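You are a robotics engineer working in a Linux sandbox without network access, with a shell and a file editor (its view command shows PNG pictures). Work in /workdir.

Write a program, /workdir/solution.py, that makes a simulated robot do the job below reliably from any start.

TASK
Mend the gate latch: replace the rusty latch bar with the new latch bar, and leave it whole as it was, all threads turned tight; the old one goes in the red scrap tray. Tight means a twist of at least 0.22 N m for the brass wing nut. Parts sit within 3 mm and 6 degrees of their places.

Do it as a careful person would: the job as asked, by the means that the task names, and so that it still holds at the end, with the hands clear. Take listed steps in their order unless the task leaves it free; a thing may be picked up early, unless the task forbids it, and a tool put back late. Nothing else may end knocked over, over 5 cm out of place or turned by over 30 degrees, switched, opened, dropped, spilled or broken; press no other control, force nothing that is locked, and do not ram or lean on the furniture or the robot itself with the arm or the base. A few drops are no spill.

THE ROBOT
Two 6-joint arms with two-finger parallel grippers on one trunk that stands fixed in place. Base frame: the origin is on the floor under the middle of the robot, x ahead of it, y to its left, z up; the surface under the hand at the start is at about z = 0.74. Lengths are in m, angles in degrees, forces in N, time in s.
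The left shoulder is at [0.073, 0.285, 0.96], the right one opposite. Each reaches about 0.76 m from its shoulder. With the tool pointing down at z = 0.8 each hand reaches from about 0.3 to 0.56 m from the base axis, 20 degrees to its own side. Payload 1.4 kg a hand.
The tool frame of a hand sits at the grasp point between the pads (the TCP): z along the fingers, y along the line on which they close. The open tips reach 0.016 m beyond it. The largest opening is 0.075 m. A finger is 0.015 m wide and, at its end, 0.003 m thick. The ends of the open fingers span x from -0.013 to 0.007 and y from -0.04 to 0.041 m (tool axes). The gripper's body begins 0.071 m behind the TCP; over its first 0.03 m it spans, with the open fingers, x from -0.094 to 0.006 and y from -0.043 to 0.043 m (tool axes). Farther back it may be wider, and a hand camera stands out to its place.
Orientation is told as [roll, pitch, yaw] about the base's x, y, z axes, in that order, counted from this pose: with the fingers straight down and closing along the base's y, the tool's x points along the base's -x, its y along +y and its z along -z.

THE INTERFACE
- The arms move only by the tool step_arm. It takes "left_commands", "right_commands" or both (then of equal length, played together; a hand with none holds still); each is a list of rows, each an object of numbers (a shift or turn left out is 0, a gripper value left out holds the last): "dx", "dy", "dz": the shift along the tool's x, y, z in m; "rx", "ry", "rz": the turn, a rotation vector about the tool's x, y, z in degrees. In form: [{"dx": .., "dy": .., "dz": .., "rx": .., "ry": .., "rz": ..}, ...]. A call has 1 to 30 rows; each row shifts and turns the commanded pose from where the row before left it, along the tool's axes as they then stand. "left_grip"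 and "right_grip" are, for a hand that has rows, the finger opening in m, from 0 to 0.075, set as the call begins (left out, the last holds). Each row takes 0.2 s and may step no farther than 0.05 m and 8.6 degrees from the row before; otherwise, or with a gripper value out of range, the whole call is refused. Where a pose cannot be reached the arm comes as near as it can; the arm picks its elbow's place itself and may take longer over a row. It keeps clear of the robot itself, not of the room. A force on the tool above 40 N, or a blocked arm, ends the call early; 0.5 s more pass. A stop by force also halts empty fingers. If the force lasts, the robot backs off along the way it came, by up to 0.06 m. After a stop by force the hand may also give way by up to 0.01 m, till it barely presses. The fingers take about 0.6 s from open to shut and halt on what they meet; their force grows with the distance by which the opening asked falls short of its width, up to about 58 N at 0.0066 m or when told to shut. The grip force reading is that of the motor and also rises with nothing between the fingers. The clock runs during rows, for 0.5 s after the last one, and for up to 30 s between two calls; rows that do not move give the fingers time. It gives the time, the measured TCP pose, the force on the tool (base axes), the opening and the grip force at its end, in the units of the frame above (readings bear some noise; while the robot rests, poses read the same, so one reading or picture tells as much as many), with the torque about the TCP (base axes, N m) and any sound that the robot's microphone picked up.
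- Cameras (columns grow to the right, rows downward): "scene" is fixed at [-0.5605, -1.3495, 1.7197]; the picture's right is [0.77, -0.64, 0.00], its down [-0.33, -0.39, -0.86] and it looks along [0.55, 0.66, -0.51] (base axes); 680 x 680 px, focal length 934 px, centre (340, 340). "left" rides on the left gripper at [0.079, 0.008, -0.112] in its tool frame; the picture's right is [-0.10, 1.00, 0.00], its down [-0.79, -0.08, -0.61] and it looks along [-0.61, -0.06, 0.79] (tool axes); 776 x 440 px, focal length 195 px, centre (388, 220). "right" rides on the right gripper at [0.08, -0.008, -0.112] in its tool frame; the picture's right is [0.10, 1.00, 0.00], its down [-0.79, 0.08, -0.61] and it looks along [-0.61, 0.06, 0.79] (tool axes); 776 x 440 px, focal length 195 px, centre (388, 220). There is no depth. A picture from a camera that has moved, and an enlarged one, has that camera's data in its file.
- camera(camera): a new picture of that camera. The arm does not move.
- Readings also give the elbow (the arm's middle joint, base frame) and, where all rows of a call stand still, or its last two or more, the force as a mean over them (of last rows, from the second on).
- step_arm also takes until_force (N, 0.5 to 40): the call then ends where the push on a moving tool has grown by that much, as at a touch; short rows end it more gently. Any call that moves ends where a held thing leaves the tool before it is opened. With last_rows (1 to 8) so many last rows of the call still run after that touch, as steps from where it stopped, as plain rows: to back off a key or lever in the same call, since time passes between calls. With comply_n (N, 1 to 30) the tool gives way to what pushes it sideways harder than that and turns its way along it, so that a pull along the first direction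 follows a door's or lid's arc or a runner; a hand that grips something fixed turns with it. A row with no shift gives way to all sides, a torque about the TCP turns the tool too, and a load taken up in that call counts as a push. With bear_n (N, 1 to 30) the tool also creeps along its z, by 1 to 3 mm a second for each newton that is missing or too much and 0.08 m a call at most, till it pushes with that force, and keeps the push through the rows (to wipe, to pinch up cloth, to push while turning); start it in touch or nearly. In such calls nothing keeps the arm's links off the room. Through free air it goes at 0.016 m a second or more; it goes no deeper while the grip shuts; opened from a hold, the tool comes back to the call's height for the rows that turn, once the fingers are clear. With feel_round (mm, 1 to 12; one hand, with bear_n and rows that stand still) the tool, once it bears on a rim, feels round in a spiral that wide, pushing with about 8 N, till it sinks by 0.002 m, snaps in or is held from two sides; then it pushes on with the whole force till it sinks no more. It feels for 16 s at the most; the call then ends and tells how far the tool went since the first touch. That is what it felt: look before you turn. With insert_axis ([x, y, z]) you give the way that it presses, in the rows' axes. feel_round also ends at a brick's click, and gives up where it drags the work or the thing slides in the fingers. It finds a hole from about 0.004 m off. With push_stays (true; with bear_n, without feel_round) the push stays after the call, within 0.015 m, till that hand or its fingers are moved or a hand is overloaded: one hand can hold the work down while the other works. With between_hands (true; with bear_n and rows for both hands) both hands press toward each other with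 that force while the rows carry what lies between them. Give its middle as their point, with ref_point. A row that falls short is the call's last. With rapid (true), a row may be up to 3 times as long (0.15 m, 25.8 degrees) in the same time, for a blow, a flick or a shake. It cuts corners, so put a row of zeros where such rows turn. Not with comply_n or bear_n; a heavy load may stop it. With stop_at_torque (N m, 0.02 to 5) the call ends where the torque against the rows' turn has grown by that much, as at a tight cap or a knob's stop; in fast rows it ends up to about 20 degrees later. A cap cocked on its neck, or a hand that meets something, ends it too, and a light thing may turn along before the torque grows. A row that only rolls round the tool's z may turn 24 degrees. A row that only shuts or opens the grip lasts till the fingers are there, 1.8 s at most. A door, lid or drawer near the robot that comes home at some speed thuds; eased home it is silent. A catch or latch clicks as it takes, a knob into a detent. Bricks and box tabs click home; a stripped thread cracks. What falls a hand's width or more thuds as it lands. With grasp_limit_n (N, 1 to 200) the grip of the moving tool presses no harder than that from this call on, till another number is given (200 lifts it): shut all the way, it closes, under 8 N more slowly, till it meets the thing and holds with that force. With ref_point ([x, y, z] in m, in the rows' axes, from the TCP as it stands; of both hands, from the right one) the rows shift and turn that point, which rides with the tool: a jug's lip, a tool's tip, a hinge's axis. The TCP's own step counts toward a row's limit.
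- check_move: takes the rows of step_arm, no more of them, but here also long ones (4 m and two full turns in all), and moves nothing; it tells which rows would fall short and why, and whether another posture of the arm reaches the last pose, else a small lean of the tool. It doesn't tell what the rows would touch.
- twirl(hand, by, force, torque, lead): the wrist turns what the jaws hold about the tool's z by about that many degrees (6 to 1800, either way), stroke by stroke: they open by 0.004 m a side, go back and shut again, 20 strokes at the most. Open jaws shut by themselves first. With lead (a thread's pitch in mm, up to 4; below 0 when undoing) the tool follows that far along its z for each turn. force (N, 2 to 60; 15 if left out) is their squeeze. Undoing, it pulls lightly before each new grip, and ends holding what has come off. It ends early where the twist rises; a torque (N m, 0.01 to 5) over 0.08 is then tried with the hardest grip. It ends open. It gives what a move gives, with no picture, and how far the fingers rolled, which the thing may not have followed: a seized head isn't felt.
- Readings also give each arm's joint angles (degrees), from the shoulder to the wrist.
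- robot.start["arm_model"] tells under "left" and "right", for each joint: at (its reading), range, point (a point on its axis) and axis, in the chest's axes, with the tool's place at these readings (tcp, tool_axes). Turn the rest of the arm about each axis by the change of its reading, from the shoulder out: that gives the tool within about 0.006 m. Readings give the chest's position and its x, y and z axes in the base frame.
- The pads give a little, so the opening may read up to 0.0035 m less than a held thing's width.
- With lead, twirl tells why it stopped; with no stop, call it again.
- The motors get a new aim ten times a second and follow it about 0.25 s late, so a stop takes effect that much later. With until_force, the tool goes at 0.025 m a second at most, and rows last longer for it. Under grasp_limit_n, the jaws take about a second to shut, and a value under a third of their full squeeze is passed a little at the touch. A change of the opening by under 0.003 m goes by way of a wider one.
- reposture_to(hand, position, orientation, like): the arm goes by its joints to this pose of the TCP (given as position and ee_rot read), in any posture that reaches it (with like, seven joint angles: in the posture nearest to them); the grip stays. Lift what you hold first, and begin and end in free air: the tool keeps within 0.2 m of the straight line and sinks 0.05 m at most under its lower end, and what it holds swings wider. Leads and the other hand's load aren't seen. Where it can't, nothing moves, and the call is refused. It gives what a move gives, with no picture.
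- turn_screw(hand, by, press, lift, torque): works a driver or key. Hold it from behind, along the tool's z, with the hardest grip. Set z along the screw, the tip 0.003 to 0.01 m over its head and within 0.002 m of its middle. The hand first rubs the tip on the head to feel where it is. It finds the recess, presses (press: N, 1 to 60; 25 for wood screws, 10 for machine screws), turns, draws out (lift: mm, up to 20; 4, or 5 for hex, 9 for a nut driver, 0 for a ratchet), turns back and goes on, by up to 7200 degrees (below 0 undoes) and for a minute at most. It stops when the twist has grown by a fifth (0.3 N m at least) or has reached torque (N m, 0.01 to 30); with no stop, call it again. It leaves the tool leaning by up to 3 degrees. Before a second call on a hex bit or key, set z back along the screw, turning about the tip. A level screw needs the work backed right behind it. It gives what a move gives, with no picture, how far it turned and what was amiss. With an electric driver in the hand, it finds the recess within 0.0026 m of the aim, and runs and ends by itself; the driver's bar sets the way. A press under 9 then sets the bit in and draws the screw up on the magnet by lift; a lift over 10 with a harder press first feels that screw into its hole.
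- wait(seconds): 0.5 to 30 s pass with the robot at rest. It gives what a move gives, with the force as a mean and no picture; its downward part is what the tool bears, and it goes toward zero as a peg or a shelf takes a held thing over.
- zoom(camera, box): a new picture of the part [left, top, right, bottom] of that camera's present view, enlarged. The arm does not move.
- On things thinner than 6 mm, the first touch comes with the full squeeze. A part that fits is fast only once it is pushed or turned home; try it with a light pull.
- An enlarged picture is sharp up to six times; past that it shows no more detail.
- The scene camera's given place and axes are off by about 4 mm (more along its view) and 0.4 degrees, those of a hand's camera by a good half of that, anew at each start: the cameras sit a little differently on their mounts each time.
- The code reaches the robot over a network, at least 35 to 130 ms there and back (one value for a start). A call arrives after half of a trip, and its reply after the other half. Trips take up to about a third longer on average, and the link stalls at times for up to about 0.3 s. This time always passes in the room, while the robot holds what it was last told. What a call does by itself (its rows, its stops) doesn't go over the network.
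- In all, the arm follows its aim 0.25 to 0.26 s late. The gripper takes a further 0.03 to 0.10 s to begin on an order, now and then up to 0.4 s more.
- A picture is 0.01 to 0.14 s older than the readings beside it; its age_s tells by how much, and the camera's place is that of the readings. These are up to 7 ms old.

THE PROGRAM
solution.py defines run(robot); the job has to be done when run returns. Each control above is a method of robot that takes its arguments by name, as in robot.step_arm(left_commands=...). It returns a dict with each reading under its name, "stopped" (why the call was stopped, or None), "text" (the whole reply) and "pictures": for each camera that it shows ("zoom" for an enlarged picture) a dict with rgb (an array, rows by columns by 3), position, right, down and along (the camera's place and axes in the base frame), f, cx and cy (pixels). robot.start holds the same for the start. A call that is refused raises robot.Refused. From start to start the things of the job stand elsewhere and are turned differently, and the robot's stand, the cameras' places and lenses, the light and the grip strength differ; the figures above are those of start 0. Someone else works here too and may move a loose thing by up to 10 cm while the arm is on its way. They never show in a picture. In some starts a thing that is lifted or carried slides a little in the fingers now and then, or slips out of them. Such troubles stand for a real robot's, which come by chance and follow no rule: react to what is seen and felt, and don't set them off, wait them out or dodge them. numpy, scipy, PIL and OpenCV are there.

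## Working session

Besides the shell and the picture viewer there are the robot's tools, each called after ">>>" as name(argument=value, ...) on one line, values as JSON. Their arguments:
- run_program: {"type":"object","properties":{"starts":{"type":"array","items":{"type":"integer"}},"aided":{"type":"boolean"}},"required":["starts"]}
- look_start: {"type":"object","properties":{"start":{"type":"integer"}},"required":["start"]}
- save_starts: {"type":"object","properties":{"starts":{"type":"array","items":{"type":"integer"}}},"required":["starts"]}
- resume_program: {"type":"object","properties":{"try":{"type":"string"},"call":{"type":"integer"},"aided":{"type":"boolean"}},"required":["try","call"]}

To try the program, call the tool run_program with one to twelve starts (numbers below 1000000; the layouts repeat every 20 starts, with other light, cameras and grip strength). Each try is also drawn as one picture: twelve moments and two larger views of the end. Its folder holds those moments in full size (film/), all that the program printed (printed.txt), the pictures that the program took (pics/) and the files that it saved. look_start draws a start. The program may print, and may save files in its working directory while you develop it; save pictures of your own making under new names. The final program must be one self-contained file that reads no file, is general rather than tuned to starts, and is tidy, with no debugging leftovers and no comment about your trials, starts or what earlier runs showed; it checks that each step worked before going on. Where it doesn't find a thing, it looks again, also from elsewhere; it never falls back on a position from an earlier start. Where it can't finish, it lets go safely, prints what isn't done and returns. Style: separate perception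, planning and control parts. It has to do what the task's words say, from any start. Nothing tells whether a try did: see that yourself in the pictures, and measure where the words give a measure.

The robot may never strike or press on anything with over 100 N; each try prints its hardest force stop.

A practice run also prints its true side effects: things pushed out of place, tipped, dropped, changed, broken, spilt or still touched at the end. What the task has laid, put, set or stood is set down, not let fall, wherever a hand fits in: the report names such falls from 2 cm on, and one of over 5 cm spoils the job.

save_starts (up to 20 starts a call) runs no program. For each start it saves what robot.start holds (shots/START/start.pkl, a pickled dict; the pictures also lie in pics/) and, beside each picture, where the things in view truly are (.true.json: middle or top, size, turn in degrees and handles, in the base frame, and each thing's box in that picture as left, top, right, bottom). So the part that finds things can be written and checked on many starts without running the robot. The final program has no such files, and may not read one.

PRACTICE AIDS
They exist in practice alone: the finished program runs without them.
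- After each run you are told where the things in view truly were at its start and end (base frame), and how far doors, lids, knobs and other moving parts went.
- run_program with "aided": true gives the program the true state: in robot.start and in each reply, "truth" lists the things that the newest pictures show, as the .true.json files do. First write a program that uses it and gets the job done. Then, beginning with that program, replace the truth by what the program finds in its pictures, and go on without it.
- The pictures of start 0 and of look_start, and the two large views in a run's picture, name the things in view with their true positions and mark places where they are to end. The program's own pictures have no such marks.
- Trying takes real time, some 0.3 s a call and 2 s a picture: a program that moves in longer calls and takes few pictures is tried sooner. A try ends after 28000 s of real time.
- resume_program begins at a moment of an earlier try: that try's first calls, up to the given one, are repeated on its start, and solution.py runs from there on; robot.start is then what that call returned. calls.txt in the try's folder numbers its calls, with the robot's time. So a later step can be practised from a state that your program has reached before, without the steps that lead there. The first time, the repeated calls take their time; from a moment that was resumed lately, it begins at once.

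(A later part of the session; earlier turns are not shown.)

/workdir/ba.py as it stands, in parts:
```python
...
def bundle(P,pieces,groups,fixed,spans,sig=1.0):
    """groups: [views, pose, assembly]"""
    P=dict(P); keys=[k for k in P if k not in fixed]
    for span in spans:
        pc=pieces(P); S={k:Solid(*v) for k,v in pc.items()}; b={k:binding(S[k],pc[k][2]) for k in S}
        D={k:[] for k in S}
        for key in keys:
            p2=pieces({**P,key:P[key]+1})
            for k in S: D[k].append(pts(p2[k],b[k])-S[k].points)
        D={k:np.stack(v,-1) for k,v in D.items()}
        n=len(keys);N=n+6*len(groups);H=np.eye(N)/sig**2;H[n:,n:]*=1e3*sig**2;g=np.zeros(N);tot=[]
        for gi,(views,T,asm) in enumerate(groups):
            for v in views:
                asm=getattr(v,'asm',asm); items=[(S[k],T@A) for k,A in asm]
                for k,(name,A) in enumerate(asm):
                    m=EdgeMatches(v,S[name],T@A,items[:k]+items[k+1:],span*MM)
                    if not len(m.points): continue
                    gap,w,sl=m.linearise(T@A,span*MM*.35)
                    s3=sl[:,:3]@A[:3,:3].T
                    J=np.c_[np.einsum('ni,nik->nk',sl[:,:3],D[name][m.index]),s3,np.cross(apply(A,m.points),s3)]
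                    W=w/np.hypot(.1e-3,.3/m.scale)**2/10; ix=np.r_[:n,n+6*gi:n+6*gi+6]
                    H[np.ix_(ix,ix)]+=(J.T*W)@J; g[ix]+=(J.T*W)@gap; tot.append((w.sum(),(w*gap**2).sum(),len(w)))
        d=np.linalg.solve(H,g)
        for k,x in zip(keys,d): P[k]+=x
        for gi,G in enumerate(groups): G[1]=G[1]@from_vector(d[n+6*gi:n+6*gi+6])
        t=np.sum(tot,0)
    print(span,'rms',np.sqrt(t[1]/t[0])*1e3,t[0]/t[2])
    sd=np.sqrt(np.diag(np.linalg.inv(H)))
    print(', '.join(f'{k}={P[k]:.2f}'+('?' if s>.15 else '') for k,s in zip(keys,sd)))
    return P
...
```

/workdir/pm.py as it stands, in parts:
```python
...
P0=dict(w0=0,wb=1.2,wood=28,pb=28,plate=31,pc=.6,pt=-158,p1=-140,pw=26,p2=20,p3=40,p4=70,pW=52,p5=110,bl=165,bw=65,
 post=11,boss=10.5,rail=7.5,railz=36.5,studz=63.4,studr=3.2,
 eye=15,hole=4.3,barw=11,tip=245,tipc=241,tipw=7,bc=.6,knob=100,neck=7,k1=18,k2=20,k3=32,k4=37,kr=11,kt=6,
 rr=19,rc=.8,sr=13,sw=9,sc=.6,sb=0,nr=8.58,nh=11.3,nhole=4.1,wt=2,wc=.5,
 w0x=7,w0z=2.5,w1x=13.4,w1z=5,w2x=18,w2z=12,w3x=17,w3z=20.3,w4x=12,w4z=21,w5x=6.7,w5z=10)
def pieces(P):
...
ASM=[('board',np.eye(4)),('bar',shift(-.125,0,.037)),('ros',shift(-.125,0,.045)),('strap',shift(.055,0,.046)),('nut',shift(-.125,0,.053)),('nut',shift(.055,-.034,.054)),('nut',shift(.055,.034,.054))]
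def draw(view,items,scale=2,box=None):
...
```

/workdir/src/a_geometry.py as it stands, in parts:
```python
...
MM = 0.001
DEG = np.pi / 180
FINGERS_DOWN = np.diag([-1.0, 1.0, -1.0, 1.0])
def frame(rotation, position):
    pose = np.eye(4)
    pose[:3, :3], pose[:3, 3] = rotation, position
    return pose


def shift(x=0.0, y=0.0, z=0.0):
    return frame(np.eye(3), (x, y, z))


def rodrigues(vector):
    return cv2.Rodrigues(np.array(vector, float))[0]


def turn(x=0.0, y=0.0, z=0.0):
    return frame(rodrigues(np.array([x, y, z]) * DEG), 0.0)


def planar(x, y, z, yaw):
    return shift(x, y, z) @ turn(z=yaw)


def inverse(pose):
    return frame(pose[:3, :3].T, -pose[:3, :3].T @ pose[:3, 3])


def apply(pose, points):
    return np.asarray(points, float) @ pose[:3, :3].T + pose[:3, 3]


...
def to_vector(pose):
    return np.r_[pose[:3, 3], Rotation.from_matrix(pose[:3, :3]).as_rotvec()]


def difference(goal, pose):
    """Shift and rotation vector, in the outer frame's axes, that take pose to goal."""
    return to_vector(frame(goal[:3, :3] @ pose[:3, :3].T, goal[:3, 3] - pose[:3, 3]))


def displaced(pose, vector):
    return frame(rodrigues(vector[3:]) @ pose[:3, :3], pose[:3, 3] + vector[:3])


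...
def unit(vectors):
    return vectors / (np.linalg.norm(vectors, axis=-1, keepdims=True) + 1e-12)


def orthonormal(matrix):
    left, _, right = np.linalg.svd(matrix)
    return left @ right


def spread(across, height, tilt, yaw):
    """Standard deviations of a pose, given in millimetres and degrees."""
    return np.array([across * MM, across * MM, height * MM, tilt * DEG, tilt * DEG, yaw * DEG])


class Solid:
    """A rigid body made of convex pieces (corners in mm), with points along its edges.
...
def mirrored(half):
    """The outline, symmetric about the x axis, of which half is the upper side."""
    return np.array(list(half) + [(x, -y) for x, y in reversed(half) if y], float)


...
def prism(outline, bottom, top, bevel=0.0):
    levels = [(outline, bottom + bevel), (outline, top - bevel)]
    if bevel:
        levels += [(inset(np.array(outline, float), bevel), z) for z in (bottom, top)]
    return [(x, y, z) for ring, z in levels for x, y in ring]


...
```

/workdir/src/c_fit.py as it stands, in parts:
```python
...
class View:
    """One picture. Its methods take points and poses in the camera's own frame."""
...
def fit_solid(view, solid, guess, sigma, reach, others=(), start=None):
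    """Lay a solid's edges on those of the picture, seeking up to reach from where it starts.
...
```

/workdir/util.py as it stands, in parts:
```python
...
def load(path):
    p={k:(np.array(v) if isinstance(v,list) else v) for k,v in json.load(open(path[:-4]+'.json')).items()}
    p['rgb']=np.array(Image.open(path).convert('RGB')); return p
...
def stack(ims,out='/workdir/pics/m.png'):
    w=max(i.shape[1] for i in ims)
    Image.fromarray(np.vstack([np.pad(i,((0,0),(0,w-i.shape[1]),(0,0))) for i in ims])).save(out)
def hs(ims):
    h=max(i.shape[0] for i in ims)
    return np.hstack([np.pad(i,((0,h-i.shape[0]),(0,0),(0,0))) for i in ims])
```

View /workdir/pics/m.png

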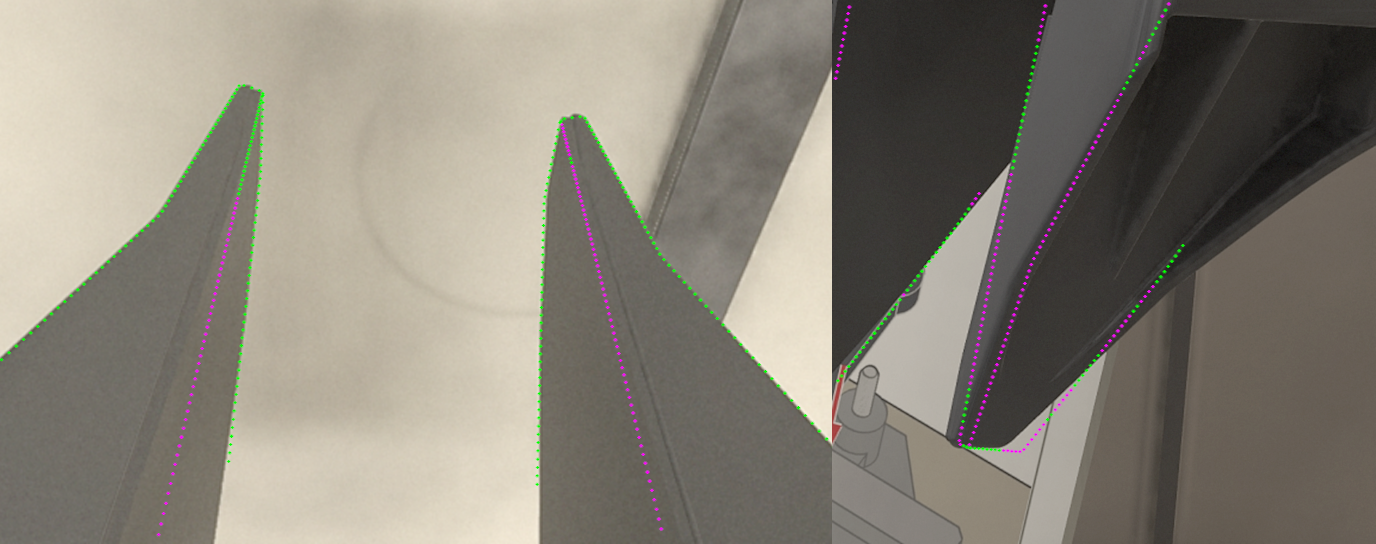

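```bash
cd /workdir; python3 - <<'E'
s=open('/workdir/ba.py').read()
s=s.replace('''        d=np.linalg.solve(H,g)
''','''            if hasattr(views[0],'prior'):
                Tp,sg=views[0].prior; C=inverse(T); ix=np.arange(n+6*gi,n+6*gi+6)
                A6=np.eye(6); c=C[:3,3]; A6[:3,3:]=-np.array([[0,-c[2],c[1]],[c[2],0,-c[0]],[-c[1],c[0],0]])
                I=A6.T@np.diag(sg**-2.)@A6
                H[np.ix_(ix,ix)]+=I; g[ix]+=I@to_vector(inverse(T)@Tp)
        d=np.linalg.solve(H,g)
''')
open('/workdir/ba.py','w').write(s)
E
cat > t4.py <<'E'
from ba import *
F=dict(y0=0,z0=16,f0=7,b0=-4.5,t0=2.75,f2=9,b2=-25,t2=7.1,z2=-14,f3=10,b3=-50,t3=23.4,z3=-58,g3=9,g2=8.5,g0=7.7)
def fp(P):
    g=type('g',(),P)
    lev=lambda f,b,t,z,o,u:[(f,g.y0,z),(b,g.y0,z),(o,t,z),(b,u,z)]
    l=[lev(g.f0,g.b0,g.t0,g.z0,g.g0,2),lev(g.f2,g.b2,g.t2,g.z2,g.g2,3),lev(g.f3,g.b3,g.t3,g.z3,g.g3,5)]
    a=[l[0]+l[1],l[1]+l[2]]
    return dict(a=(a,[],1.),b=([[(x,-y,z) for x,y,z in p] for p in a],[],1.))
L=pickle.load(open('runs/003_start2/log.pkl','rb'))
def tool(o,H='right'): return frame(Rotation.from_euler('xyz',o[H+'_ee_rot'],degrees=True).as_matrix(),o[H+'_position'])@FINGERS_DOWN
asm=lambda w:[('a',shift(y=w/2)),('b',shift(y=-w/2))]
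body=Solid([prism(mirrored([(-94,70),(12,70)]),-100,-50)])
def group(lst,H):
    views=[]
    for p,o in lst:
        v=View(p);T=inverse(v.pose)@tool(o,H); v.blinds=[(body,T,0)]; v.asm=asm(o[H+'_opening']); views.append(v); v.prior=(T,spread(1.3,1.3,.13,.13))
    pc=fp(F);both=Solid([apply(A,np.array(p)*MM)/MM for n,A in v.asm for p in pc[n][0]])
    return [views,fit_solid(v,both,T,spread(2,2,.2,.2),.005).pose,None]
G=[group([L[i][:2] for i in range(38,46)],'right')]
for s in(10,11,6,4):
    L2,_,_=pickle.load(open(f'runs/004_start{s}/log.pkl','rb'))
    for H in('left','right'): G.append(group([l[:2] for l in L2 if l[2]==H][:4],H))
for s in range(20):
    d=pickle.load(open(f'shots/{s}/start.pkl','rb'))
    for H in('left','right'): G.append(group([(d['pictures'][H],d)],H))
F=bundle(F,fp,G,['z3'],[3,2,2,1.5,1.5,1,1,1,.7,.7,.7,.7],2)
D=np.array([difference(inverse(g[1]),inverse(g[0][0].prior[0]))*[1e3,1e3,1e3,57,57,57] for g in G])
print(D[:9].round(2)); print(D[[9+2*2+1]+[9+2*s+h for s in(10,11,6,4) for h in(0,1)]].round(2)); print(D[9:].mean(0).round(2),D[9:].std(0).round(2))
pickle.dump(F,open('F.pkl','wb'))
E
python3 t4.py
```

```text
0.7 rms 0.1384904314536489 0.7341188289513393
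y0=0.32, z0=15.93, f0=4.81?, b0=-6.72?, t0=2.69, f2=6.91?, b2=-28.10?, t2=7.31, z2=-12.52?, f3=12.27?, b3=-43.49?, t3=25.01?, g3=7.67?, g2=6.47?, g0=5.85?
[[-2.9   1.01  0.84  0.33  0.13 -0.19]
 [-0.34  0.15  0.05 -0.28 -0.05 -0.21]
 [-1.37  0.92 -0.26 -0.09  0.3   0.31]
 [ 0.79  0.53  1.03 -0.26  0.06 -0.18]
 [-1.64  1.23  1.53  0.32 -0.2   0.04]
 [ 2.53 -0.95 -0.12 -0.24 -0.09 -0.27]
 [-0.31  2.33 -0.58  0.41 -0.01  0.14]
 [ 0.58  0.81  0.47 -0.43  0.02 -0.11]
 [-0.6   1.15  0.28  0.29 -0.2   0.14]]
[[-2.65  0.76  2.32  0.14 -0.01 -0.1 ]
 [-0.24  0.17 -0.06 -0.22 -0.05 -0.03]
 [-0.97  0.72  0.59 -0.04  0.03  0.02]
 [ 0.79  1.23  1.48 -0.12  0.04  0.  ]
 [-2.14  1.01  2.16  0.18  0.01 -0.04]
 [ 2.03 -0.42 -0.12 -0.04  0.01 -0.02]
 [-0.33  1.7   0.17  0.18  0.05 -0.  ]
 [ 0.67  1.26  0.53 -0.24  0.05 -0.01]
 [-0.8   0.74  0.6   0.09 -0.04 -0.04]]
[ 0.08  0.19  0.98 -0.03  0.01 -0.02] [1.7  1.25 1.79 0.16 0.05 0.06]
```

```bash
cd /workdir; sed -i 's/F=dict(y0=0,/F=dict(y0=0,y2=0,y3=0,/; s/lev=lambda f,b,t,z,o,u:\[(f,g.y0,z),(b,g.y0,z)/lev=lambda f,b,t,z,o,u,y:[(f,y,z),(b,y,z)/; s/g.g0,2)/g.g0,2,g.y0)/; s/g.g2,3)/g.g2,3,g.y2)/; s/g.g3,5)/g.g3,5,g.y3)/' t4.py; python3 t4.py | sed -n '1,10p;$p'
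cat > src/b_kin.py <<'E'
class Kinematics:
    """The joint chain of one arm. Joint angles are in radians."""

    JOINTS = [0, 1, 3, 4, 5, 6]

    def __init__(self, model, chest):
        def listed(key):
            return np.array(model[key], float)[self.JOINTS]

        self.home = listed("at") * DEG
        self.limits = listed("range").T * DEG
        self.points = apply(chest, listed("point"))
        self.axes = unit(listed("axis")) @ chest[:3, :3].T
        self.tool = chest @ frame(orthonormal(np.transpose(model["tool_axes"])), model["tcp"])

    def chain(self, joints):
        """The tool's pose, and a point and the direction of each joint's axis."""
        pose, points, axes = np.eye(4), [], []
        for point, axis, angle in zip(self.points, self.axes, joints - self.home):
            points.append(apply(pose, point))
            axes.append(pose[:3, :3] @ axis)
            rotation = rodrigues(axis * angle)
            pose = pose @ frame(rotation, point - rotation @ point)
        return pose @ self.tool, np.array(points), np.array(axes)

    def forward(self, joints):
        """The tool's pose and its Jacobian."""
        pose, points, axes = self.chain(joints)
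        return pose, np.c_[np.cross(axes, pose[:3, 3] - points), axes].T

    def solve(self, goal, joints):
        """Joint angles near the given ones for a tool pose, and whether they reach it."""
        for _ in range(30):
            pose, jacobian = self.forward(joints)
            error = difference(goal, pose)
            if np.abs(error).max() < 1e-5:
                return joints, True
            step = np.linalg.solve(jacobian.T @ jacobian + 1e-5 * np.eye(6), jacobian.T @ error)
            joints = joints + step * min(1.0, 0.5 / (np.abs(step).max() + 1e-12))
        return joints, False
E
cat > t5.py <<'E'
from pm import *
exec(open('src/b_kin.py').read())
from scipy.optimize import least_squares
np.set_printoptions(suppress=True,linewidth=160)
P,_=pickle.load(open('P1.pkl','rb'));pc=pieces(P)
whole=Solid([apply(A,np.array(p)*MM)/MM for n,A in ASM for p in pc[n][0]],spacing=3)
def tool(o,H='right'): return frame(Rotation.from_euler('xyz',o[H+'_ee_rot'],degrees=True).as_matrix(),o[H+'_position'])@FINGERS_DOWN
U=np.array([1e3]*3+[1/DEG]*3);out={}
for s in(10,11,6,4):
    L,M,T=pickle.load(open(f'runs/004_start{s}/log.pkl','rb')); d=pickle.load(open(f'shots/{s}/start.pkl','rb'))
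    B=planar(*T['latch board']['centre'][:2],.74,T['latch board']['yaw'])
    for H in('right','left'):
        K=Kinematics(d['arm_model'][H],shift(0,0,.96)); obs=[]
        for p,o,c in L:
            if c!=H: continue
            v=View(p);g=inverse(v.pose)@B
            f=max((fit_solid(v,whole,g,spread(20,20,5,5),.008,(),shift(a,b)@g) for a in(-.008,0,.008) for b in(-.008,0,.008)),key=lambda f:f.support)
            tl=tool(o,H); q=np.array(o[H+'_joint angles'])[K.JOINTS]*DEG
            mount=inverse(tl)@v.pose
            obs.append((K.solve(tl,q)[0],tl,mount,f,o))
            if s==11: print(H,round(f.support,2),(difference(B@inverse(f.pose)@inverse(mount),tl)*U).round(1),(difference(K.forward(q)[0],tl)*U).round(1),(q/DEG).round())
        def res(x):
            r=[difference(displaced(B,np.r_[x[6:8],0,0,0,x[8]])@inverse(f.pose)@inverse(displaced(m,x[9:15])),K.forward(q+x[:6])[0])*U/[.3,.3,.3,.1,.1,.1] for q,tl,m,f,o in obs]
            return np.r_[np.ravel(r),x[:6]/(3*DEG),x[6:8]/.0005,x[8]/(.4*DEG),x[9:15]/spread(1.5,1.5,.2,.2)]
        r=least_squares(res,np.zeros(15)); R=r.fun[:6*len(obs)].reshape(-1,6)*[.3,.3,.3,.1,.1,.1]
        print(s,H,'dq',(r.x[:6]/DEG).round(2),'mount',(r.x[9:]*U).round(1),'rms',R.std(0).round(2))
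        if s==11 and H=='right': print(R.round(2))
        out[s,H]=(obs,B)
        if s in(11,6) and H=='right':
            qp=K.home
            for h,p,R,o in M:
                if h==H:
                    q=np.array(o[H+'_joint angles'])[K.JOINTS]*DEG; qc=K.solve(frame(R,p),q)[0]; qm=K.solve(tool(o,H),q)[0]
                    print('   move',((qc-qp)/DEG).round(),'lag',((qc-qm)/DEG).round(2)); qp=qc
E
python3 t5.py
```

```text
0.7 rms 0.11668475100722964 0.7892674870205195
y0=-0.07, y2=0.65, y3=3.89, z0=13.77?, f0=5.58?, b0=-5.79?, t0=2.40, f2=6.31?, b2=-28.91?, t2=7.69, z2=-12.36?, f3=5.80?, b3=-44.94?, t3=25.99?, g3=6.52?, g2=5.77?, g0=6.46?
[[-2.6   1.22  0.53  0.28 -0.06 -0.02]
 [-0.46  0.99 -0.85 -0.02 -0.03 -0.03]
 [-1.06  0.69 -1.15 -0.19  0.15  0.3 ]
 [ 0.7   1.41  0.19  0.01  0.07  0.  ]
 [-1.81  0.59  0.6   0.11 -0.13 -0.09]
 [ 2.5  -0.17 -0.91 -0.01 -0.1  -0.09]
 [-0.49  1.55 -1.49  0.18  0.06 -0.04]
 [ 0.44  1.82 -0.37 -0.13  0.05  0.11]
[0.09 0.32 0.1  0.01 0.   0.  ] [1.71 1.33 1.74 0.08 0.04 0.06]
10 right dq [-0.18 -0.02  0.37 -1.38 -1.62 -0.28] mount [ 1.4 -0.7 -1.  -0.  -0.   0. ] rms [0.29 0.27 0.6  0.16 0.08 0.17]
10 left dq [ 0.1   0.08  0.65 -0.1   1.22  3.36] mount [-0.7  1.  -0.1 -0.  -0.1 -0.1] rms [0.62 0.4  0.6  0.16 0.06 0.17]
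right 0.91 [ 0.7  6.2 -1.   1.  -3.4 -1.3] [ 0.1  0.1  0.3 -0.   0.  -0. ] [25. 23. 90. 67. 90. 25.]
right 0.92 [ 0.4  6.2 -1.3  1.  -3.3 -1.3] [ 0.   0.2  0.1 -0.  -0.   0. ] [ 25.  27. 100.  52.  90.  25.]
right 0.79 [-0.6  5.9 -1.7  1.2 -3.4 -1.6] [ 0.   0.3 -0.1  0.   0.1  0. ] [ 30.  28. 100.  52.  90. -20.]
right 0.8 [-2.6  5.9 -1.1  1.6 -3.4 -1.5] [-0.2  0.2 -0.2  0.   0.   0. ] [ 34.  24. 107.  50.  90. -65.]
right 0.78 [-1.5  7.4 -1.6  1.3 -3.4 -1.2] [-0.1 -0.3  0.1 -0.1 -0.   0. ] [ 30.  27. 100.  52.  90. -20.]
right 0.91 [ 0.3  5.9 -1.7  0.9 -3.3 -1.2] [-0.4 -0.3 -0.2 -0.   0.1  0.1] [ 25.  28. 100.  52.  90.  24.]
right 0.87 [ 1.3  3.3  0.1  0.9 -3.4 -1.2] [-0.4 -0.  -0.1 -0.   0.1  0. ] [ 20.  22. 110.  49.  90.  80.]
right 0.92 [ 1.3  4.2 -1.1  0.9 -3.3 -1.6] [ 0.1  0.3  0.3  0.1 -0.1  0. ] [ 24.  27. 101.  52.  90.  25.]
right 0.83 [ 0.9  6.5 -1.7  1.5 -3.1 -1.4] [-0.1  0.5  0.1  0.1 -0.1  0. ] [36. 34. 90. 56. 90. 36.]
right 0.93 [ 1.2  2.7 -1.5  0.5 -3.5 -1.3] [ 0.  -0.1 -0.2  0.  -0.   0. ] [13. 39. 88. 53. 90. 14.]
right 0.92 [ 1.1  4.7 -1.8  1.1 -3.3 -1.3] [-0.1  0.3 -0.   0.   0.   0.1] [25. 38. 83. 59. 90. 25.]
11 right dq [ 0.79 -1.58  2.63 -4.56  0.37  0.69] mount [-0.9  0.9 -1.3  0.2  0.  -0. ] rms [0.55 0.7  0.75 0.08 0.07 0.15]
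[[-0.68  0.42  1.51  0.01 -0.05  0.1 ]
 [-0.17  0.83  0.4  -0.    0.01  0.09]
 [ 0.22 -0.32 -0.11 -0.09 -0.01 -0.23]
 [-0.17  0.28 -0.4  -0.02 -0.17 -0.17]
 [-0.58  1.15  0.04 -0.   -0.08  0.15]
 [-0.23  0.43  0.09 -0.06  0.06  0.15]
 [ 0.77 -0.14  0.75  0.09 -0.14  0.19]
 [ 0.83 -1.11  0.56  0.    0.01 -0.25]
 [-0.64 -0.54 -0.97 -0.13 -0.05 -0.09]
 [ 0.4  -0.83 -0.88  0.18 -0.06  0.04]
 [-0.76 -0.75 -1.02  0.07  0.01  0.02]]
   move [-8.  5.  3. -9.  0. -8.] lag [-0.18  0.59  0.28 -0.24 -0.07 -0.18]
   move [  0.   4.  10. -15.   0.   0.] lag [-0.07  0.46  0.42 -0.47 -0.08 -0.07]
   move [  6.   0.  -0.   0.   0. -44.] lag [ 0.4   0.11  0.15 -0.13 -0.06 -0.3 ]
   move [  4.  -5.   7.  -2.   0. -46.] lag [ 0.28 -0.66  0.43 -0.43 -0.02 -0.42]
   move [-4.  5. -7.  2. -0. 46.] lag [-0.2   0.51 -0.25 -0.04 -0.03  0.3 ]
   move [-6. -0.  0. -0. -0. 44.] lag [-0.32 -0.49  0.37 -0.33 -0.02  0.18]
   move [-4. -7. 10. -3. -0. 56.] lag [-0.12 -0.67  0.37 -0.21  0.01  0.28]
   move [  4.   7. -10.   3.   0. -56.] lag [ 0.21  0.78 -0.61  0.14 -0.04 -0.39]
   move [ 12.   7. -12.   4.   0.  12.] lag [ 0.49  1.05 -1.06  0.63  0.17  0.49]
   move [-23.   5.  -1.  -4.   0. -23.] lag [ 0.15  1.02 -0.75 -0.32 -0.19 -0.25]
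   move [-0. -3. -4.  8.  0. -0.] lag [ 0.04 -0.48 -0.61  0.32 -0.23 -0.26]
   move [12.  2. -1. -1. -0. 12.] lag [-0.    1.17 -1.04  0.18 -0.04  0.2 ]
   move [-53. -28.  17.  11.   0. -53.] lag [ 0.04  0.53 -0.99  0.56 -0.62 -0.16]
left 0.71 [ 0.5 -0.5 -3.4  0.8 -2.3 -1.4] [-0.3  0.1 -0.4  0.   0.1 -0. ] [44. 27. 85. 68. 90. 44.]
left 0.66 [ 0.7  0.2 -3.   0.9 -2.3 -1.4] [-0.2  0.3 -0.1  0.   0.1 -0. ] [44. 31. 94. 54. 90. 44.]
left 0.81 [ 2.4 -0.2 -2.2  1.  -2.2 -1.3] [ 0.   0.2 -0.1  0.1  0.1 -0. ] [49. 34. 90. 56. 90. -1.]
left 0.6 [ 3.5 -1.7 -0.2  1.2 -2.3 -1.3] [ 0.2  0.4  0.2 -0.  -0.   0.1] [ 54.  32.  94.  54.  90. -46.]
left 0.81 [ 0.6 -1.4 -2.2  1.1 -2.2 -1.7] [ 0.4  0.5 -0.   0.  -0.  -0. ] [49. 34. 90. 56. 90. -1.]
left 0.66 [-0.5 -1.1 -3.6  0.9 -2.3 -1.8] [ 0.   0.2 -0.2  0.   0.  -0. ] [44. 32. 94. 54. 90. 44.]
left 0.9 [-1.6 -1.1 -2.9  0.8 -2.2 -1.7] [-0.4 -0.   0.   0.  -0.  -0.1] [ 42.  25. 104.  51.  90.  92.]
left 0.69 [ 1.1  0.5 -3.3  0.9 -2.4 -1.3] [-0.2  0.6 -0.3  0.   0.1 -0. ] [44. 31. 95. 54. 90. 44.]
left 0.7 [ 0.5  0.1 -3.7  0.7 -2.1 -1.4] [-0.3 -0.1  0.4 -0.   0.  -0. ] [52. 40. 80. 60. 90. 52.]
11 left dq [ 1.02 -0.08  0.7  -1.57  2.53 -1.06] mount [ 0.5  1.1 -1.   0.2  0.2 -0. ] rms [0.72 0.68 0.27 0.1  0.14 0.18]
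6 right dq [-1.04  0.47 -0.39  1.63  0.07 -0.81] mount [ 0.7  1.9 -0.1  0.2  0.2 -0.1] rms [0.66 0.98 0.45 0.11 0.07 0.15]
   move [ -4.   2.   8. -10.   0.  -4.] lag [-0.15  0.29  0.72 -0.48  0.19  0.05]
   move [  0.   5.  10. -15.   0.   0.] lag [-0.17  0.35  0.52 -0.25  0.15 -0.07]
   move [  6.   0.  -1.   0.  -0. -44.] lag [ 0.26 -0.21  0.21 -0.04  0.09 -0.14]
   move [  5.  -5.   6.  -2.  -0. -45.] lag [ 0.24 -0.47  0.18 -0.12  0.09 -0.36]
   move [-5.  5. -6.  2.  0. 45.] lag [-0.35  0.45 -0.44  0.18  0.06  0.15]
   move [-6. -0.  1. -0.  0. 44.] lag [-0.24 -0.37 -0.07  0.3  -0.05 -0.04]
   move [-5. -7.  9. -2.  0. 55.] lag [-0.01 -0.53  0.29 -0.17  0.03  0.29]
   move [  5.   7.  -9.   2.  -0. -55.] lag [ 0.22  0.64 -0.77  0.58  0.01 -0.28]
   move [  9.  13. -20.   7.   0.   9.] lag [ 0.34  0.55 -0.54  0.32  0.14  0.44]
   move [-24.  -8.  20. -12.  -0. -24.] lag [-0.16 -0.76  0.57 -0.48 -0.29 -0.16]
   move [-0. -4. -4.  8.  0. -0.] lag [-0.2  -0.56 -0.43  0.13 -0.26 -0.2 ]
   move [ 12.   9. -11.   2.   0.  12.] lag [ 0.17  0.45 -0.24  0.16 -0.15  0.17]
   move [-50. -19.   2.  16.  -0. -50.] lag [-0.15  0.34 -0.38  0.28 -0.67 -0.15]
6 left dq [ 0.35 -0.73  1.41 -1.54  0.41  1.57] mount [ 1.7  0.4  0.   0.2 -0.1 -0. ] rms [0.5  0.65 0.28 0.08 0.1  0.16]
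4 right dq [ 0.44  0.04  0.53 -0.72  1.88 -2.21] mount [-0.   1.6 -0.7  0.  -0.1 -0.1] rms [0.47 0.67 0.63 0.16 0.06 0.16]
4 left dq [-0.08  0.7  -0.48  0.81  1.69 -2.31] mount [ 0.7  1.3 -0.2  0.   0.2 -0. ] rms [0.7  0.76 0.32 0.08 0.07 0.17]
```

```bash
cd /workdir; cat > t6.py <<'E'
from pm import *
exec(open('src/b_kin.py').read())
np.set_printoptions(suppress=True,linewidth=160)
def tool(o,H='right'): return frame(Rotation.from_euler('xyz',o[H+'_ee_rot'],degrees=True).as_matrix(),o[H+'_position'])@FINGERS_DOWN
for s in(10,11,6,4):
    L,M,T=pickle.load(open(f'runs/004_start{s}/log.pkl','rb')); d=pickle.load(open(f'shots/{s}/start.pkl','rb'))
    for H in('right','left'):
        K=Kinematics(d['arm_model'][H],shift(0,0,.96)); X=[];Y=[]
        for h,p,R,o in M:
            if h==H:
                q=np.array(o[H+'_joint angles'])[K.JOINTS]*DEG; qc=K.solve(frame(R,p),q)[0]; qm=K.solve(tool(o,H),q)[0]
                if o['stopped'] or np.abs(qc-qm).max()>.04: print(s,H,o['stopped'],p.round(3),(q/DEG).round(),[k for k in o if not k.startswith(('left_','right_','chest'))][2:]); break
                X.append(qc-qm);Y.append(-K.forward(qm)[1].T@np.r_[o[H+'_wrist_force'],o[H+'_ft_torque']])
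        X=np.array(X);Y=np.array(Y)
        print(s,H,np.round([np.polyfit(X[:,j],Y[:,j],1)[0] for j in range(6)],1),np.round([np.corrcoef(X[:,j],Y[:,j])[0,1] for j in range(6)],2))
E
python3 t6.py
```

```text
10 right None [ 0.19  -0.155  0.85 ] [ 44.   0. 136.  44.  90.  18.] ['clock', 'right hand out of reach, approached as far as the arm can', "right joints allow a turn about the tool's z of"]
10 right [  24.1   11.2   28.4  -25.4 -198.     1.4] [ 1.  1.  1. -1. -1.  1.]
10 left [  4.1 -20.9 125.2 -60.8   3.7  -2. ] [ 0.09 -0.57  0.75 -0.5   0.18 -0.15]
11 right [ -8.9 -21.3  77.  -42.8 -12.    0.3] [-0.25 -0.57  0.72 -0.36 -0.47  0.02]
11 left [ 42.3  -0.2  59.  -60.1  -6.4   3.6] [ 0.69 -0.01  0.76 -0.77 -0.19  0.21]
6 right [  9.8  -5.8  76.5 -59.5   0.    4.3] [ 0.31 -0.14  0.68 -0.52  0.    0.22]
6 left [  25.8  -14.1  186.  -150.1    0.1   -5.9] [ 0.36 -0.32  0.79 -0.57  0.   -0.25]
4 right [ 30.4 -13.8  82.8 -68.2 -11.6   0.9] [ 0.75 -0.35  0.7  -0.62 -0.52  0.06]
4 left [ 51.3   0.5  44.8 -28.6 -34.8  -1.5] [ 0.73  0.01  0.44 -0.26 -0.68 -0.11]
```

```bash
cd /workdir
cat src/a_geometry.py > solution.py; cat >> solution.py <<'E'
def run(robot):
    import re,time
    s=robot.start
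    T=frame(Rotation.from_euler('xyz',s['right_ee_rot'],degrees=True).as_matrix(),s['right_position'])@FINGERS_DOWN
    robot.step_arm(left_commands=[{'dy':0.04}]*7)
    def rows(ps):
        out=[];c=T
        for p in ps:
            v=to_vector(inverse(c)@p);c=p
            out.append(dict(zip(['dx','dy','dz','rx','ry','rz'],map(float,np.r_[v[:3],v[3:]/DEG]))))
        return out
    t=time.time()
    for x,y,z in [(.189,-.154,.81),(.21,-.19,.81),(.22,-.2,.81),(.245,-.205,.81),(.26,-.335,.81),(.195,-.03,.81),(.228,-.007,.81),(.17,-.2,.785),(.19,-.25,.785),(.2,-.05,.785),(.23,-.29,.785),(.25,-.4,.77)]:
        az=round(np.degrees(np.arctan2(y+.3,x-.06)))
        for sg in(1,-1):
            o=robot.check_move(right_commands=rows([planar(x,y,z,az+sg*a)@FINGERS_DOWN for a in range(0,131,10)]))
            print(x,y,z,az,sg,re.sub(r'short by.*','',o['text'].replace('right hand would fall short: ',''))[:150])
    print(time.time()-t)
E
```

```text
(no output)
```

>>> run_program(starts=[10], aided=true)

```text
start 10: the program ran to its end; ended at 4 s after 25 calls; force stops 0; side effects: none; picture: runs/005_start10/film.png
truly, at the start (base frame, m): latch board middle [0.241, -0.116, 0.772], turned -111.0 degrees; new latch bar middle [0.315, -0.42, 0.758], turned -37.0 degrees; iron rosette middle [0.287, 0.001, 0.789], turned -111.0 degrees; guide strap middle [0.221, -0.167, 0.79], turned -21.0 degrees; brass wing nut middle [0.287, 0.001, 0.803], turned -111.0 degrees; brass wing nut middle [0.189, -0.154, 0.805], turned -111.0 degrees; brass wing nut middle [0.252, -0.179, 0.805], turned -111.0 degrees; rusty latch bar middle [0.245, -0.106, 0.795], turned -111.0 degrees; red scrap tray top [0.29, 0.215, 0.744], turned -90.0 degrees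; gate latch leaflet middle [0.467, -0.081, 0.888], turned -85.0 degrees; red scrap tray middle [0.29, 0.215, 0.755], turned -90.0 degrees
truly, at the end (base frame, m): latch board middle [0.241, -0.116, 0.772], turned -111.0 degrees; new latch bar middle [0.315, -0.42, 0.758], turned -37.0 degrees; iron rosette middle [0.287, 0.001, 0.789], turned -111.0 degrees; guide strap middle [0.221, -0.167, 0.79], turned -21.0 degrees; brass wing nut middle [0.287, 0.001, 0.803], turned -111.0 degrees; brass wing nut middle [0.189, -0.154, 0.805], turned -111.0 degrees; brass wing nut middle [0.252, -0.179, 0.805], turned -111.0 degrees; rusty latch bar middle [0.245, -0.106, 0.795], turned -111.0 degrees; red scrap tray top [0.29, 0.215, 0.744], turned -90.0 degrees; gate latch leaflet middle [0.467, -0.081, 0.888], turned -85.0 degrees; red scrap tray middle [0.29, 0.215, 0.755], turned -90.0 degrees; beeswax candle middle [0.185, 0.656, 0.783], turned -90.0 degrees
0.189 -0.154 0.81 49 1 row 1, 2, 3, 4, 5, 6, 7, 8, 9, 10, 11, 12, 13, 14 (row 1: the arm would meet the robot's body; 
0.189 -0.154 0.81 49 -1 row 1, 2, 3, 4, 5, 9, 10, 11, 12, 13, 14 (row 1: the arm would meet the robot's body; 
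0.21 -0.19 0.81 36 1 row 3, 4, 5, 6, 7, 8, 9, 10, 11, 12, 13, 14 (row 3: the arm would meet the robot's body; 
0.21 -0.19 0.81 36 -1 row 10, 11, 12, 13, 14 (row 10: the arm would meet the robot's body; 
0.22 -0.2 0.81 32 1 row 5, 6, 7, 8, 9, 10, 11, 12, 13, 14 (row 5: the arm would meet the robot's body; 
0.22 -0.2 0.81 32 -1 row 11, 12, 13, 14 (row 11: the arm would meet the robot's body; 
0.245 -0.205 0.81 27 1 row 10, 11, 12, 13, 14 (row 10: the arm would meet the robot's body; 
0.245 -0.205 0.81 27 -1 every row is in reach
0.26 -0.335 0.81 -10 1 every row is in reach
0.26 -0.335 0.81 -10 -1 row 14 (row 14: the arm would meet the robot's body; 
0.195 -0.03 0.81 63 1 row 1, 2, 3, 4, 5, 6, 7, 8, 9, 10, 11, 12, 13, 14 (row 1: the arm would meet the robot's body; 
0.195 -0.03 0.81 63 -1 row 1, 2, 3, 4, 5, 6, 11, 12, 13, 14 (row 1: the arm would meet the robot's body; 
0.228 -0.007 0.81 60 1 row 5, 6, 7, 8, 9, 10, 11, 12, 13, 14 (row 5: the arm would meet the robot's body; 
0.228 -0.007 0.81 60 -1 row 14 (row 14: joint 6 at its end (1 is at the shoulder); 
0.17 -0.2 0.785 42 1 row 1, 2, 3, 4, 5, 6, 7, 8, 9, 10, 11, 12, 13, 14 (row 1: the arm would meet the robot's body; 
0.17 -0.2 0.785 42 -1 row 1, 2, 3, 4, 5, 6, 7, 8, 9, 10, 11, 12, 13, 14 (row 1: the arm would meet the robot's body; 
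0.19 -0.25 0.785 21 1 row 1, 2, 3, 4, 5, 6, 7, 8, 9, 10, 11, 12, 13, 14 (row 1: the arm would meet the robot's body; 
0.19 -0.25 0.785 21 -1 row 1, 2, 3, 4, 5, 6, 7, 8, 9, 10, 11, 12, 13, 14 (row 1: the arm would meet the robot's body; 
0.2 -0.05 0.785 61 1 row 1, 2, 3, 4, 5, 6, 7, 8, 9, 10, 11, 12, 13, 14 (row 1: the arm would meet the robot's body; 
0.2 -0.05 0.785 61 -1 row 1, 2, 3, 4, 5, 11, 12, 13, 14 (row 1: the arm would meet the robot's body; 
0.23 -0.29 0.785 3 1 row 11, 12, 13, 14 (row 11: the arm would meet the robot's body; 
0.23 -0.29 0.785 3 -1 row 11, 12, 13, 14 (row 11: the arm would meet the robot's body; 
0.25 -0.4 0.77 -28 1 every row is in reach
0.25 -0.4 0.77 -28 -1 row 11, 12, 13, 14 (row 11: the arm would meet the robot's body; 
21.780784130096436
```

```bash
cd /workdir; head -14 runs/005_start10/printed.txt
```

```text
0.189 -0.154 0.81 49 1 row 1, 2, 3, 4, 5, 6, 7, 8, 9, 10, 11, 12, 13, 14 (row 1: the arm would meet the robot's body; 
0.189 -0.154 0.81 49 -1 row 1, 2, 3, 4, 5, 9, 10, 11, 12, 13, 14 (row 1: the arm would meet the robot's body; 
0.21 -0.19 0.81 36 1 row 3, 4, 5, 6, 7, 8, 9, 10, 11, 12, 13, 14 (row 3: the arm would meet the robot's body; 
0.21 -0.19 0.81 36 -1 row 10, 11, 12, 13, 14 (row 10: the arm would meet the robot's body; 
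0.22 -0.2 0.81 32 1 row 5, 6, 7, 8, 9, 10, 11, 12, 13, 14 (row 5: the arm would meet the robot's body; 
0.22 -0.2 0.81 32 -1 row 11, 12, 13, 14 (row 11: the arm would meet the robot's body; 
0.245 -0.205 0.81 27 1 row 10, 11, 12, 13, 14 (row 10: the arm would meet the robot's body; 
0.245 -0.205 0.81 27 -1 every row is in reach
0.26 -0.335 0.81 -10 1 every row is in reach
0.26 -0.335 0.81 -10 -1 row 14 (row 14: the arm would meet the robot's body; 
0.195 -0.03 0.81 63 1 row 1, 2, 3, 4, 5, 6, 7, 8, 9, 10, 11, 12, 13, 14 (row 1: the arm would meet the robot's body; 
0.195 -0.03 0.81 63 -1 row 1, 2, 3, 4, 5, 6, 11, 12, 13, 14 (row 1: the arm would meet the robot's body; 
0.228 -0.007 0.81 60 1 row 5, 6, 7, 8, 9, 10, 11, 12, 13, 14 (row 5: the arm would meet the robot's body; 
0.228 -0.007 0.81 60 -1 row 14 (row 14: joint 6 at its end (1 is at the shoulder); 
```

```bash
cd /workdir; cat >> util.py <<'E'
def truth(s):
    th={}
    for c in ['scene','right','left']:
        for t in json.load(open(f'/workdir/shots/{s%20}/pics/000_{c}.true.json'))['things']:
            if 'centre' in t: th[t['name']]=t
    return th
E
cat > t7.py <<'E'
from ba import *
def ray(p,u,v): return p['position'],unit(p['along']+(u-p['cx'])/p['f']*p['right']+(v-p['cy'])/p['f']*p['down'])
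def tri(obs):
    A=0;b=0
    for s,u,v in obs:
        o,d=ray(load(f'shots/{s}/pics/000_scene.png'),u,v);M=np.eye(3)-np.outer(d,d);A=A+M;b=b+M@o
    return np.linalg.solve(A,b)
m=lambda s,u,v:(s,100+(u-400*(s%5))*1.25,120+(v-400*(s//5))*1.25)
print(tri([(0,313,430),m(2,994,291),m(4,1859,305),m(5,254,707),m(10,217,1063),m(11,580,1120)]))
print(tri([(0,313,462),m(2,994,348),m(4,1859,333),m(10,218,1110),m(11,583,1155)]))
Q=dict(fy=-57,ty=45,th=296,tk=4,by=57,w=210,tl=150,tw=55,tz=30,wall=4,tf=4,tc=4)
def qp(Q):
    g=type('g',(),Q)
    leaf=[[(x,y+d,z) for x in(-g.w,g.w) for y,z in((g.fy,0),(g.ty,g.th)) for d in(0,g.tk)],prism([(-g.w,g.fy+2),(g.w,g.fy+2),(g.w,g.by),(-g.w,g.by)],0,2)]
    box=lambda x0,x1,y0,y1,z:prism([(x0,y0),(x1,y0),(x1,y1),(x0,y1)],0,z)
    tray=[box(-g.tw,g.tw,-g.tl,g.tl,g.tf)]+[box(s*g.tw,s*(g.tw-g.wall),-g.tl,g.tl,g.tz) for s in(-1,1)]+[box(-g.tw,g.tw,s*g.tl,s*(g.tl-g.wall),g.tz) for s in(-1,1)]
    return dict(leaf=(leaf,[],8),tray=(tray,[],6),board=pieces(P0)['board'])
G=[];S={k:Solid(*v) for k,v in qp(Q).items()}
for s in(0,2,3,6,7,8,11,13,14,18,19,1):
    T=truth(s);v=View(load(f'shots/{s}/pics/000_scene.png'))
    asm=[(k,planar(*T[n]['centre'][:2],.74,T[n]['yaw'])) for k,n in(('leaf','gate latch leaflet'),('tray','red scrap tray'),('board','latch board'))]
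    v.prior=(inverse(v.pose),spread(4,4,.4,.4));G.append([[v],inverse(v.pose),asm])
Q=bundle(Q,qp,G,['w','th','tl','tw','tz','wall','tf'],[20,20,15,15,10,10,6,6,4,4],10)
Q=bundle(Q,qp,G,['w'],[4,3,3,2,2],2)
S={k:Solid(*v) for k,v in qp(Q).items()}
it=lambda g:[(S[n],g[1]@T) for n,T in g[2]]
stack([hs([draw(G[k][0][0],it(G[k]),1.4,(100,120,620,560)) for k in(7,8)])])
E
python3 t7.py
```

```text
[ 0.17343216 -0.41244921  0.8438248 ]
[ 0.16635388 -0.42741446  0.78903457]
4 rms 0.826693237433175 0.5514209909707223
fy=-55.36, ty=18.26, tk=0.14, by=58.14?, tc=4.00?
2 rms 0.5896122661772152 0.5104881846230549
fy=-54.79, ty=16.97, th=297.92, tk=-0.04, by=59.86?, tl=149.87, tw=54.26, tz=28.30, wall=0.12, tf=3.59, tc=4.00?
```

View /workdir/pics/m.png

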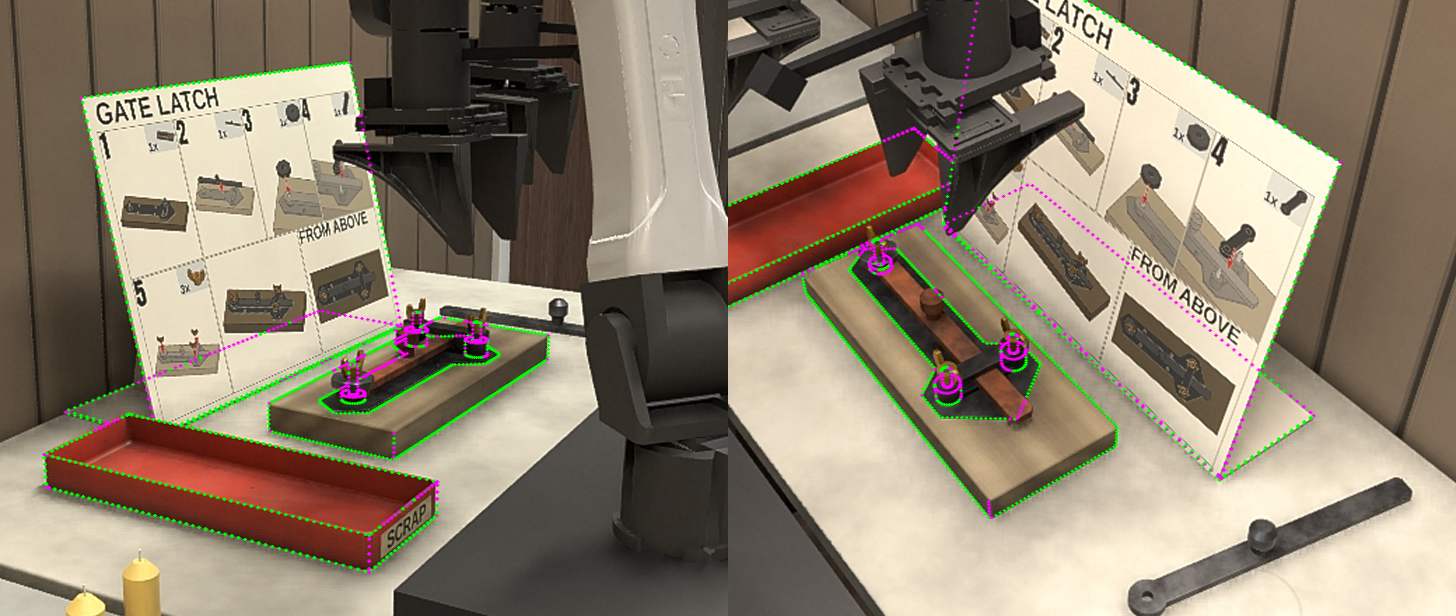

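```bash
cd /workdir; cat >> t7.py <<'E'
Z=dict(sx=160,sy=425,z0=795,z1=850)
def zp(Z):
    g=type('g',(),Z); return dict(shelf=([prism(mirrored([(-60,g.sy),(g.sx,g.sy)]),g.z0,g.z1)],[],8),**qp({**Q,'tk':2,'wall':2}))
for g in G: g[2]=g[2]+[('shelf',np.eye(4))]
bundle(Z,zp,G,[],[12,12,8,8,8,5,5,5,3,3],5)
E
python3 t7.py | tail -1
cat src/a_geometry.py > solution.py; cat >> solution.py <<'E'
def run(robot):
    import re,pickle
    s=robot.start
    T=frame(Rotation.from_euler('xyz',s['right_ee_rot'],degrees=True).as_matrix(),s['right_position'])@FINGERS_DOWN
    robot.step_arm(left_commands=[{'dy':0.04}]*7)
    def rows(ps):
        out=[];c=T
        for p in ps:
            v=to_vector(inverse(c)@p);c=p
            out.append(dict(zip(['dx','dy','dz','rx','ry','rz'],map(float,np.r_[v[:3],v[3:]/DEG]))))
        return out
    rng=np.random.default_rng(int(abs(T[1,3])*1e4));res=[]
    for w in(.075,.046,.02):
        robot.step_arm(right_commands=[{}]*4,right_grip=w)
        for k in range(16):
            yaw=rng.uniform(-70,110);lean=rng.choice([0,0,10,20,-10]);z=rng.choice([.757,.785,.8,.815,.815,.83]);y=rng.uniform(-.22,-.05)
            xs=.27-.004*np.arange(30)
            o=robot.check_move(right_commands=rows([planar(x,y,z,yaw)@turn(y=lean)@FINGERS_DOWN for x in xs]))
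            m=re.search(r'\(row (\d+): ([^;]*)',o['text'])
            res.append((w,yaw,lean,y,z,xs[int(m[1])-1] if m else None,m[2] if m else ''))
    pickle.dump(res,open('res.pkl','wb'))
E
```

```text
sx=162.24, sy=431.88?, z0=792.65?, z1=857.65?
```

>>> run_program(starts=[10,5], aided=true)

```text
start 10: the program ran to its end; ended at 11 s after 52 calls; force stops 0; side effects: none; picture: runs/006_start10/film.png
truly, at the start (base frame, m): latch board middle [0.241, -0.116, 0.772], turned -111.0 degrees; new latch bar middle [0.315, -0.42, 0.758], turned -37.0 degrees; iron rosette middle [0.287, 0.001, 0.789], turned -111.0 degrees; guide strap middle [0.221, -0.167, 0.79], turned -21.0 degrees; brass wing nut middle [0.287, 0.001, 0.803], turned -111.0 degrees; brass wing nut middle [0.189, -0.154, 0.805], turned -111.0 degrees; brass wing nut middle [0.252, -0.179, 0.805], turned -111.0 degrees; rusty latch bar middle [0.245, -0.106, 0.795], turned -111.0 degrees; red scrap tray top [0.29, 0.215, 0.744], turned -90.0 degrees; gate latch leaflet middle [0.467, -0.081, 0.888], turned -85.0 degrees; red scrap tray middle [0.29, 0.215, 0.755], turned -90.0 degrees
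truly, at the end (base frame, m): latch board middle [0.241, -0.116, 0.772], turned -111.0 degrees; new latch bar middle [0.315, -0.42, 0.758], turned -37.0 degrees; iron rosette middle [0.287, 0.001, 0.789], turned -111.0 degrees; guide strap middle [0.221, -0.167, 0.79], turned -21.0 degrees; brass wing nut middle [0.287, 0.001, 0.803], turned -111.0 degrees; brass wing nut middle [0.189, -0.154, 0.805], turned -111.0 degrees; brass wing nut middle [0.252, -0.179, 0.805], turned -111.0 degrees; rusty latch bar middle [0.245, -0.106, 0.795], turned -111.0 degrees; red scrap tray top [0.29, 0.215, 0.744], turned -90.0 degrees; gate latch leaflet middle [0.467, -0.081, 0.888], turned -85.0 degrees; red scrap tray middle [0.29, 0.215, 0.755], turned -90.0 degrees; beeswax candle middle [0.185, 0.656, 0.783], turned -90.0 degrees

start 5: the program ran to its end; ended at 13 s after 52 calls; force stops 0; side effects: none; picture: runs/006_start5/film.png
truly, at the start (base frame, m): latch board middle [0.265, -0.155, 0.772], turned -116.0 degrees; new latch bar middle [0.267, -0.396, 0.758], turned 5.0 degrees; iron rosette middle [0.32, -0.043, 0.789], turned -116.0 degrees; guide strap middle [0.241, -0.205, 0.79], turned -26.0 degrees; brass wing nut middle [0.32, -0.043, 0.803], turned -116.0 degrees; brass wing nut middle [0.21, -0.19, 0.805], turned -116.0 degrees; brass wing nut middle [0.271, -0.22, 0.805], turned -116.0 degrees; rusty latch bar middle [0.269, -0.147, 0.795], turned -116.0 degrees; red scrap tray top [0.29, 0.115, 0.744], turned -90.0 degrees; gate latch leaflet middle [0.474, -0.175, 0.888], turned -90.0 degrees; red scrap tray middle [0.29, 0.115, 0.755], turned -90.0 degrees; beeswax candle middle [0.185, 0.364, 0.783], turned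 -90.0 degrees; beeswax candle middle [0.185, 0.412, 0.783], turned -90.0 degrees
truly, at the end (base frame, m): latch board middle [0.265, -0.155, 0.772], turned -116.0 degrees; new latch bar middle [0.267, -0.396, 0.758], turned 5.0 degrees; iron rosette middle [0.32, -0.043, 0.789], turned -116.0 degrees; guide strap middle [0.241, -0.205, 0.79], turned -26.0 degrees; brass wing nut middle [0.32, -0.043, 0.803], turned -116.0 degrees; brass wing nut middle [0.21, -0.19, 0.805], turned -116.0 degrees; brass wing nut middle [0.271, -0.22, 0.805], turned -116.0 degrees; rusty latch bar middle [0.269, -0.147, 0.795], turned -116.0 degrees; red scrap tray top [0.29, 0.115, 0.744], turned -90.0 degrees; gate latch leaflet middle [0.474, -0.175, 0.888], turned -90.0 degrees; beeswax candle middle [0.185, 0.364, 0.783], turned -90.0 degrees; beeswax candle middle [0.185, 0.412, 0.783], turned -90.0 degrees; beeswax candle middle [0.185, 0.46, 0.783], turned -90.0 degrees; beeswax candle middle [0.185, 0.508, 0.783], turned -90.0 degrees; red scrap tray middle [0.29, 0.115, 0.755], turned -90.0 degrees; brass candle cup middle [-0.09, 0.365, 0.757], turned -90.0 degrees
```

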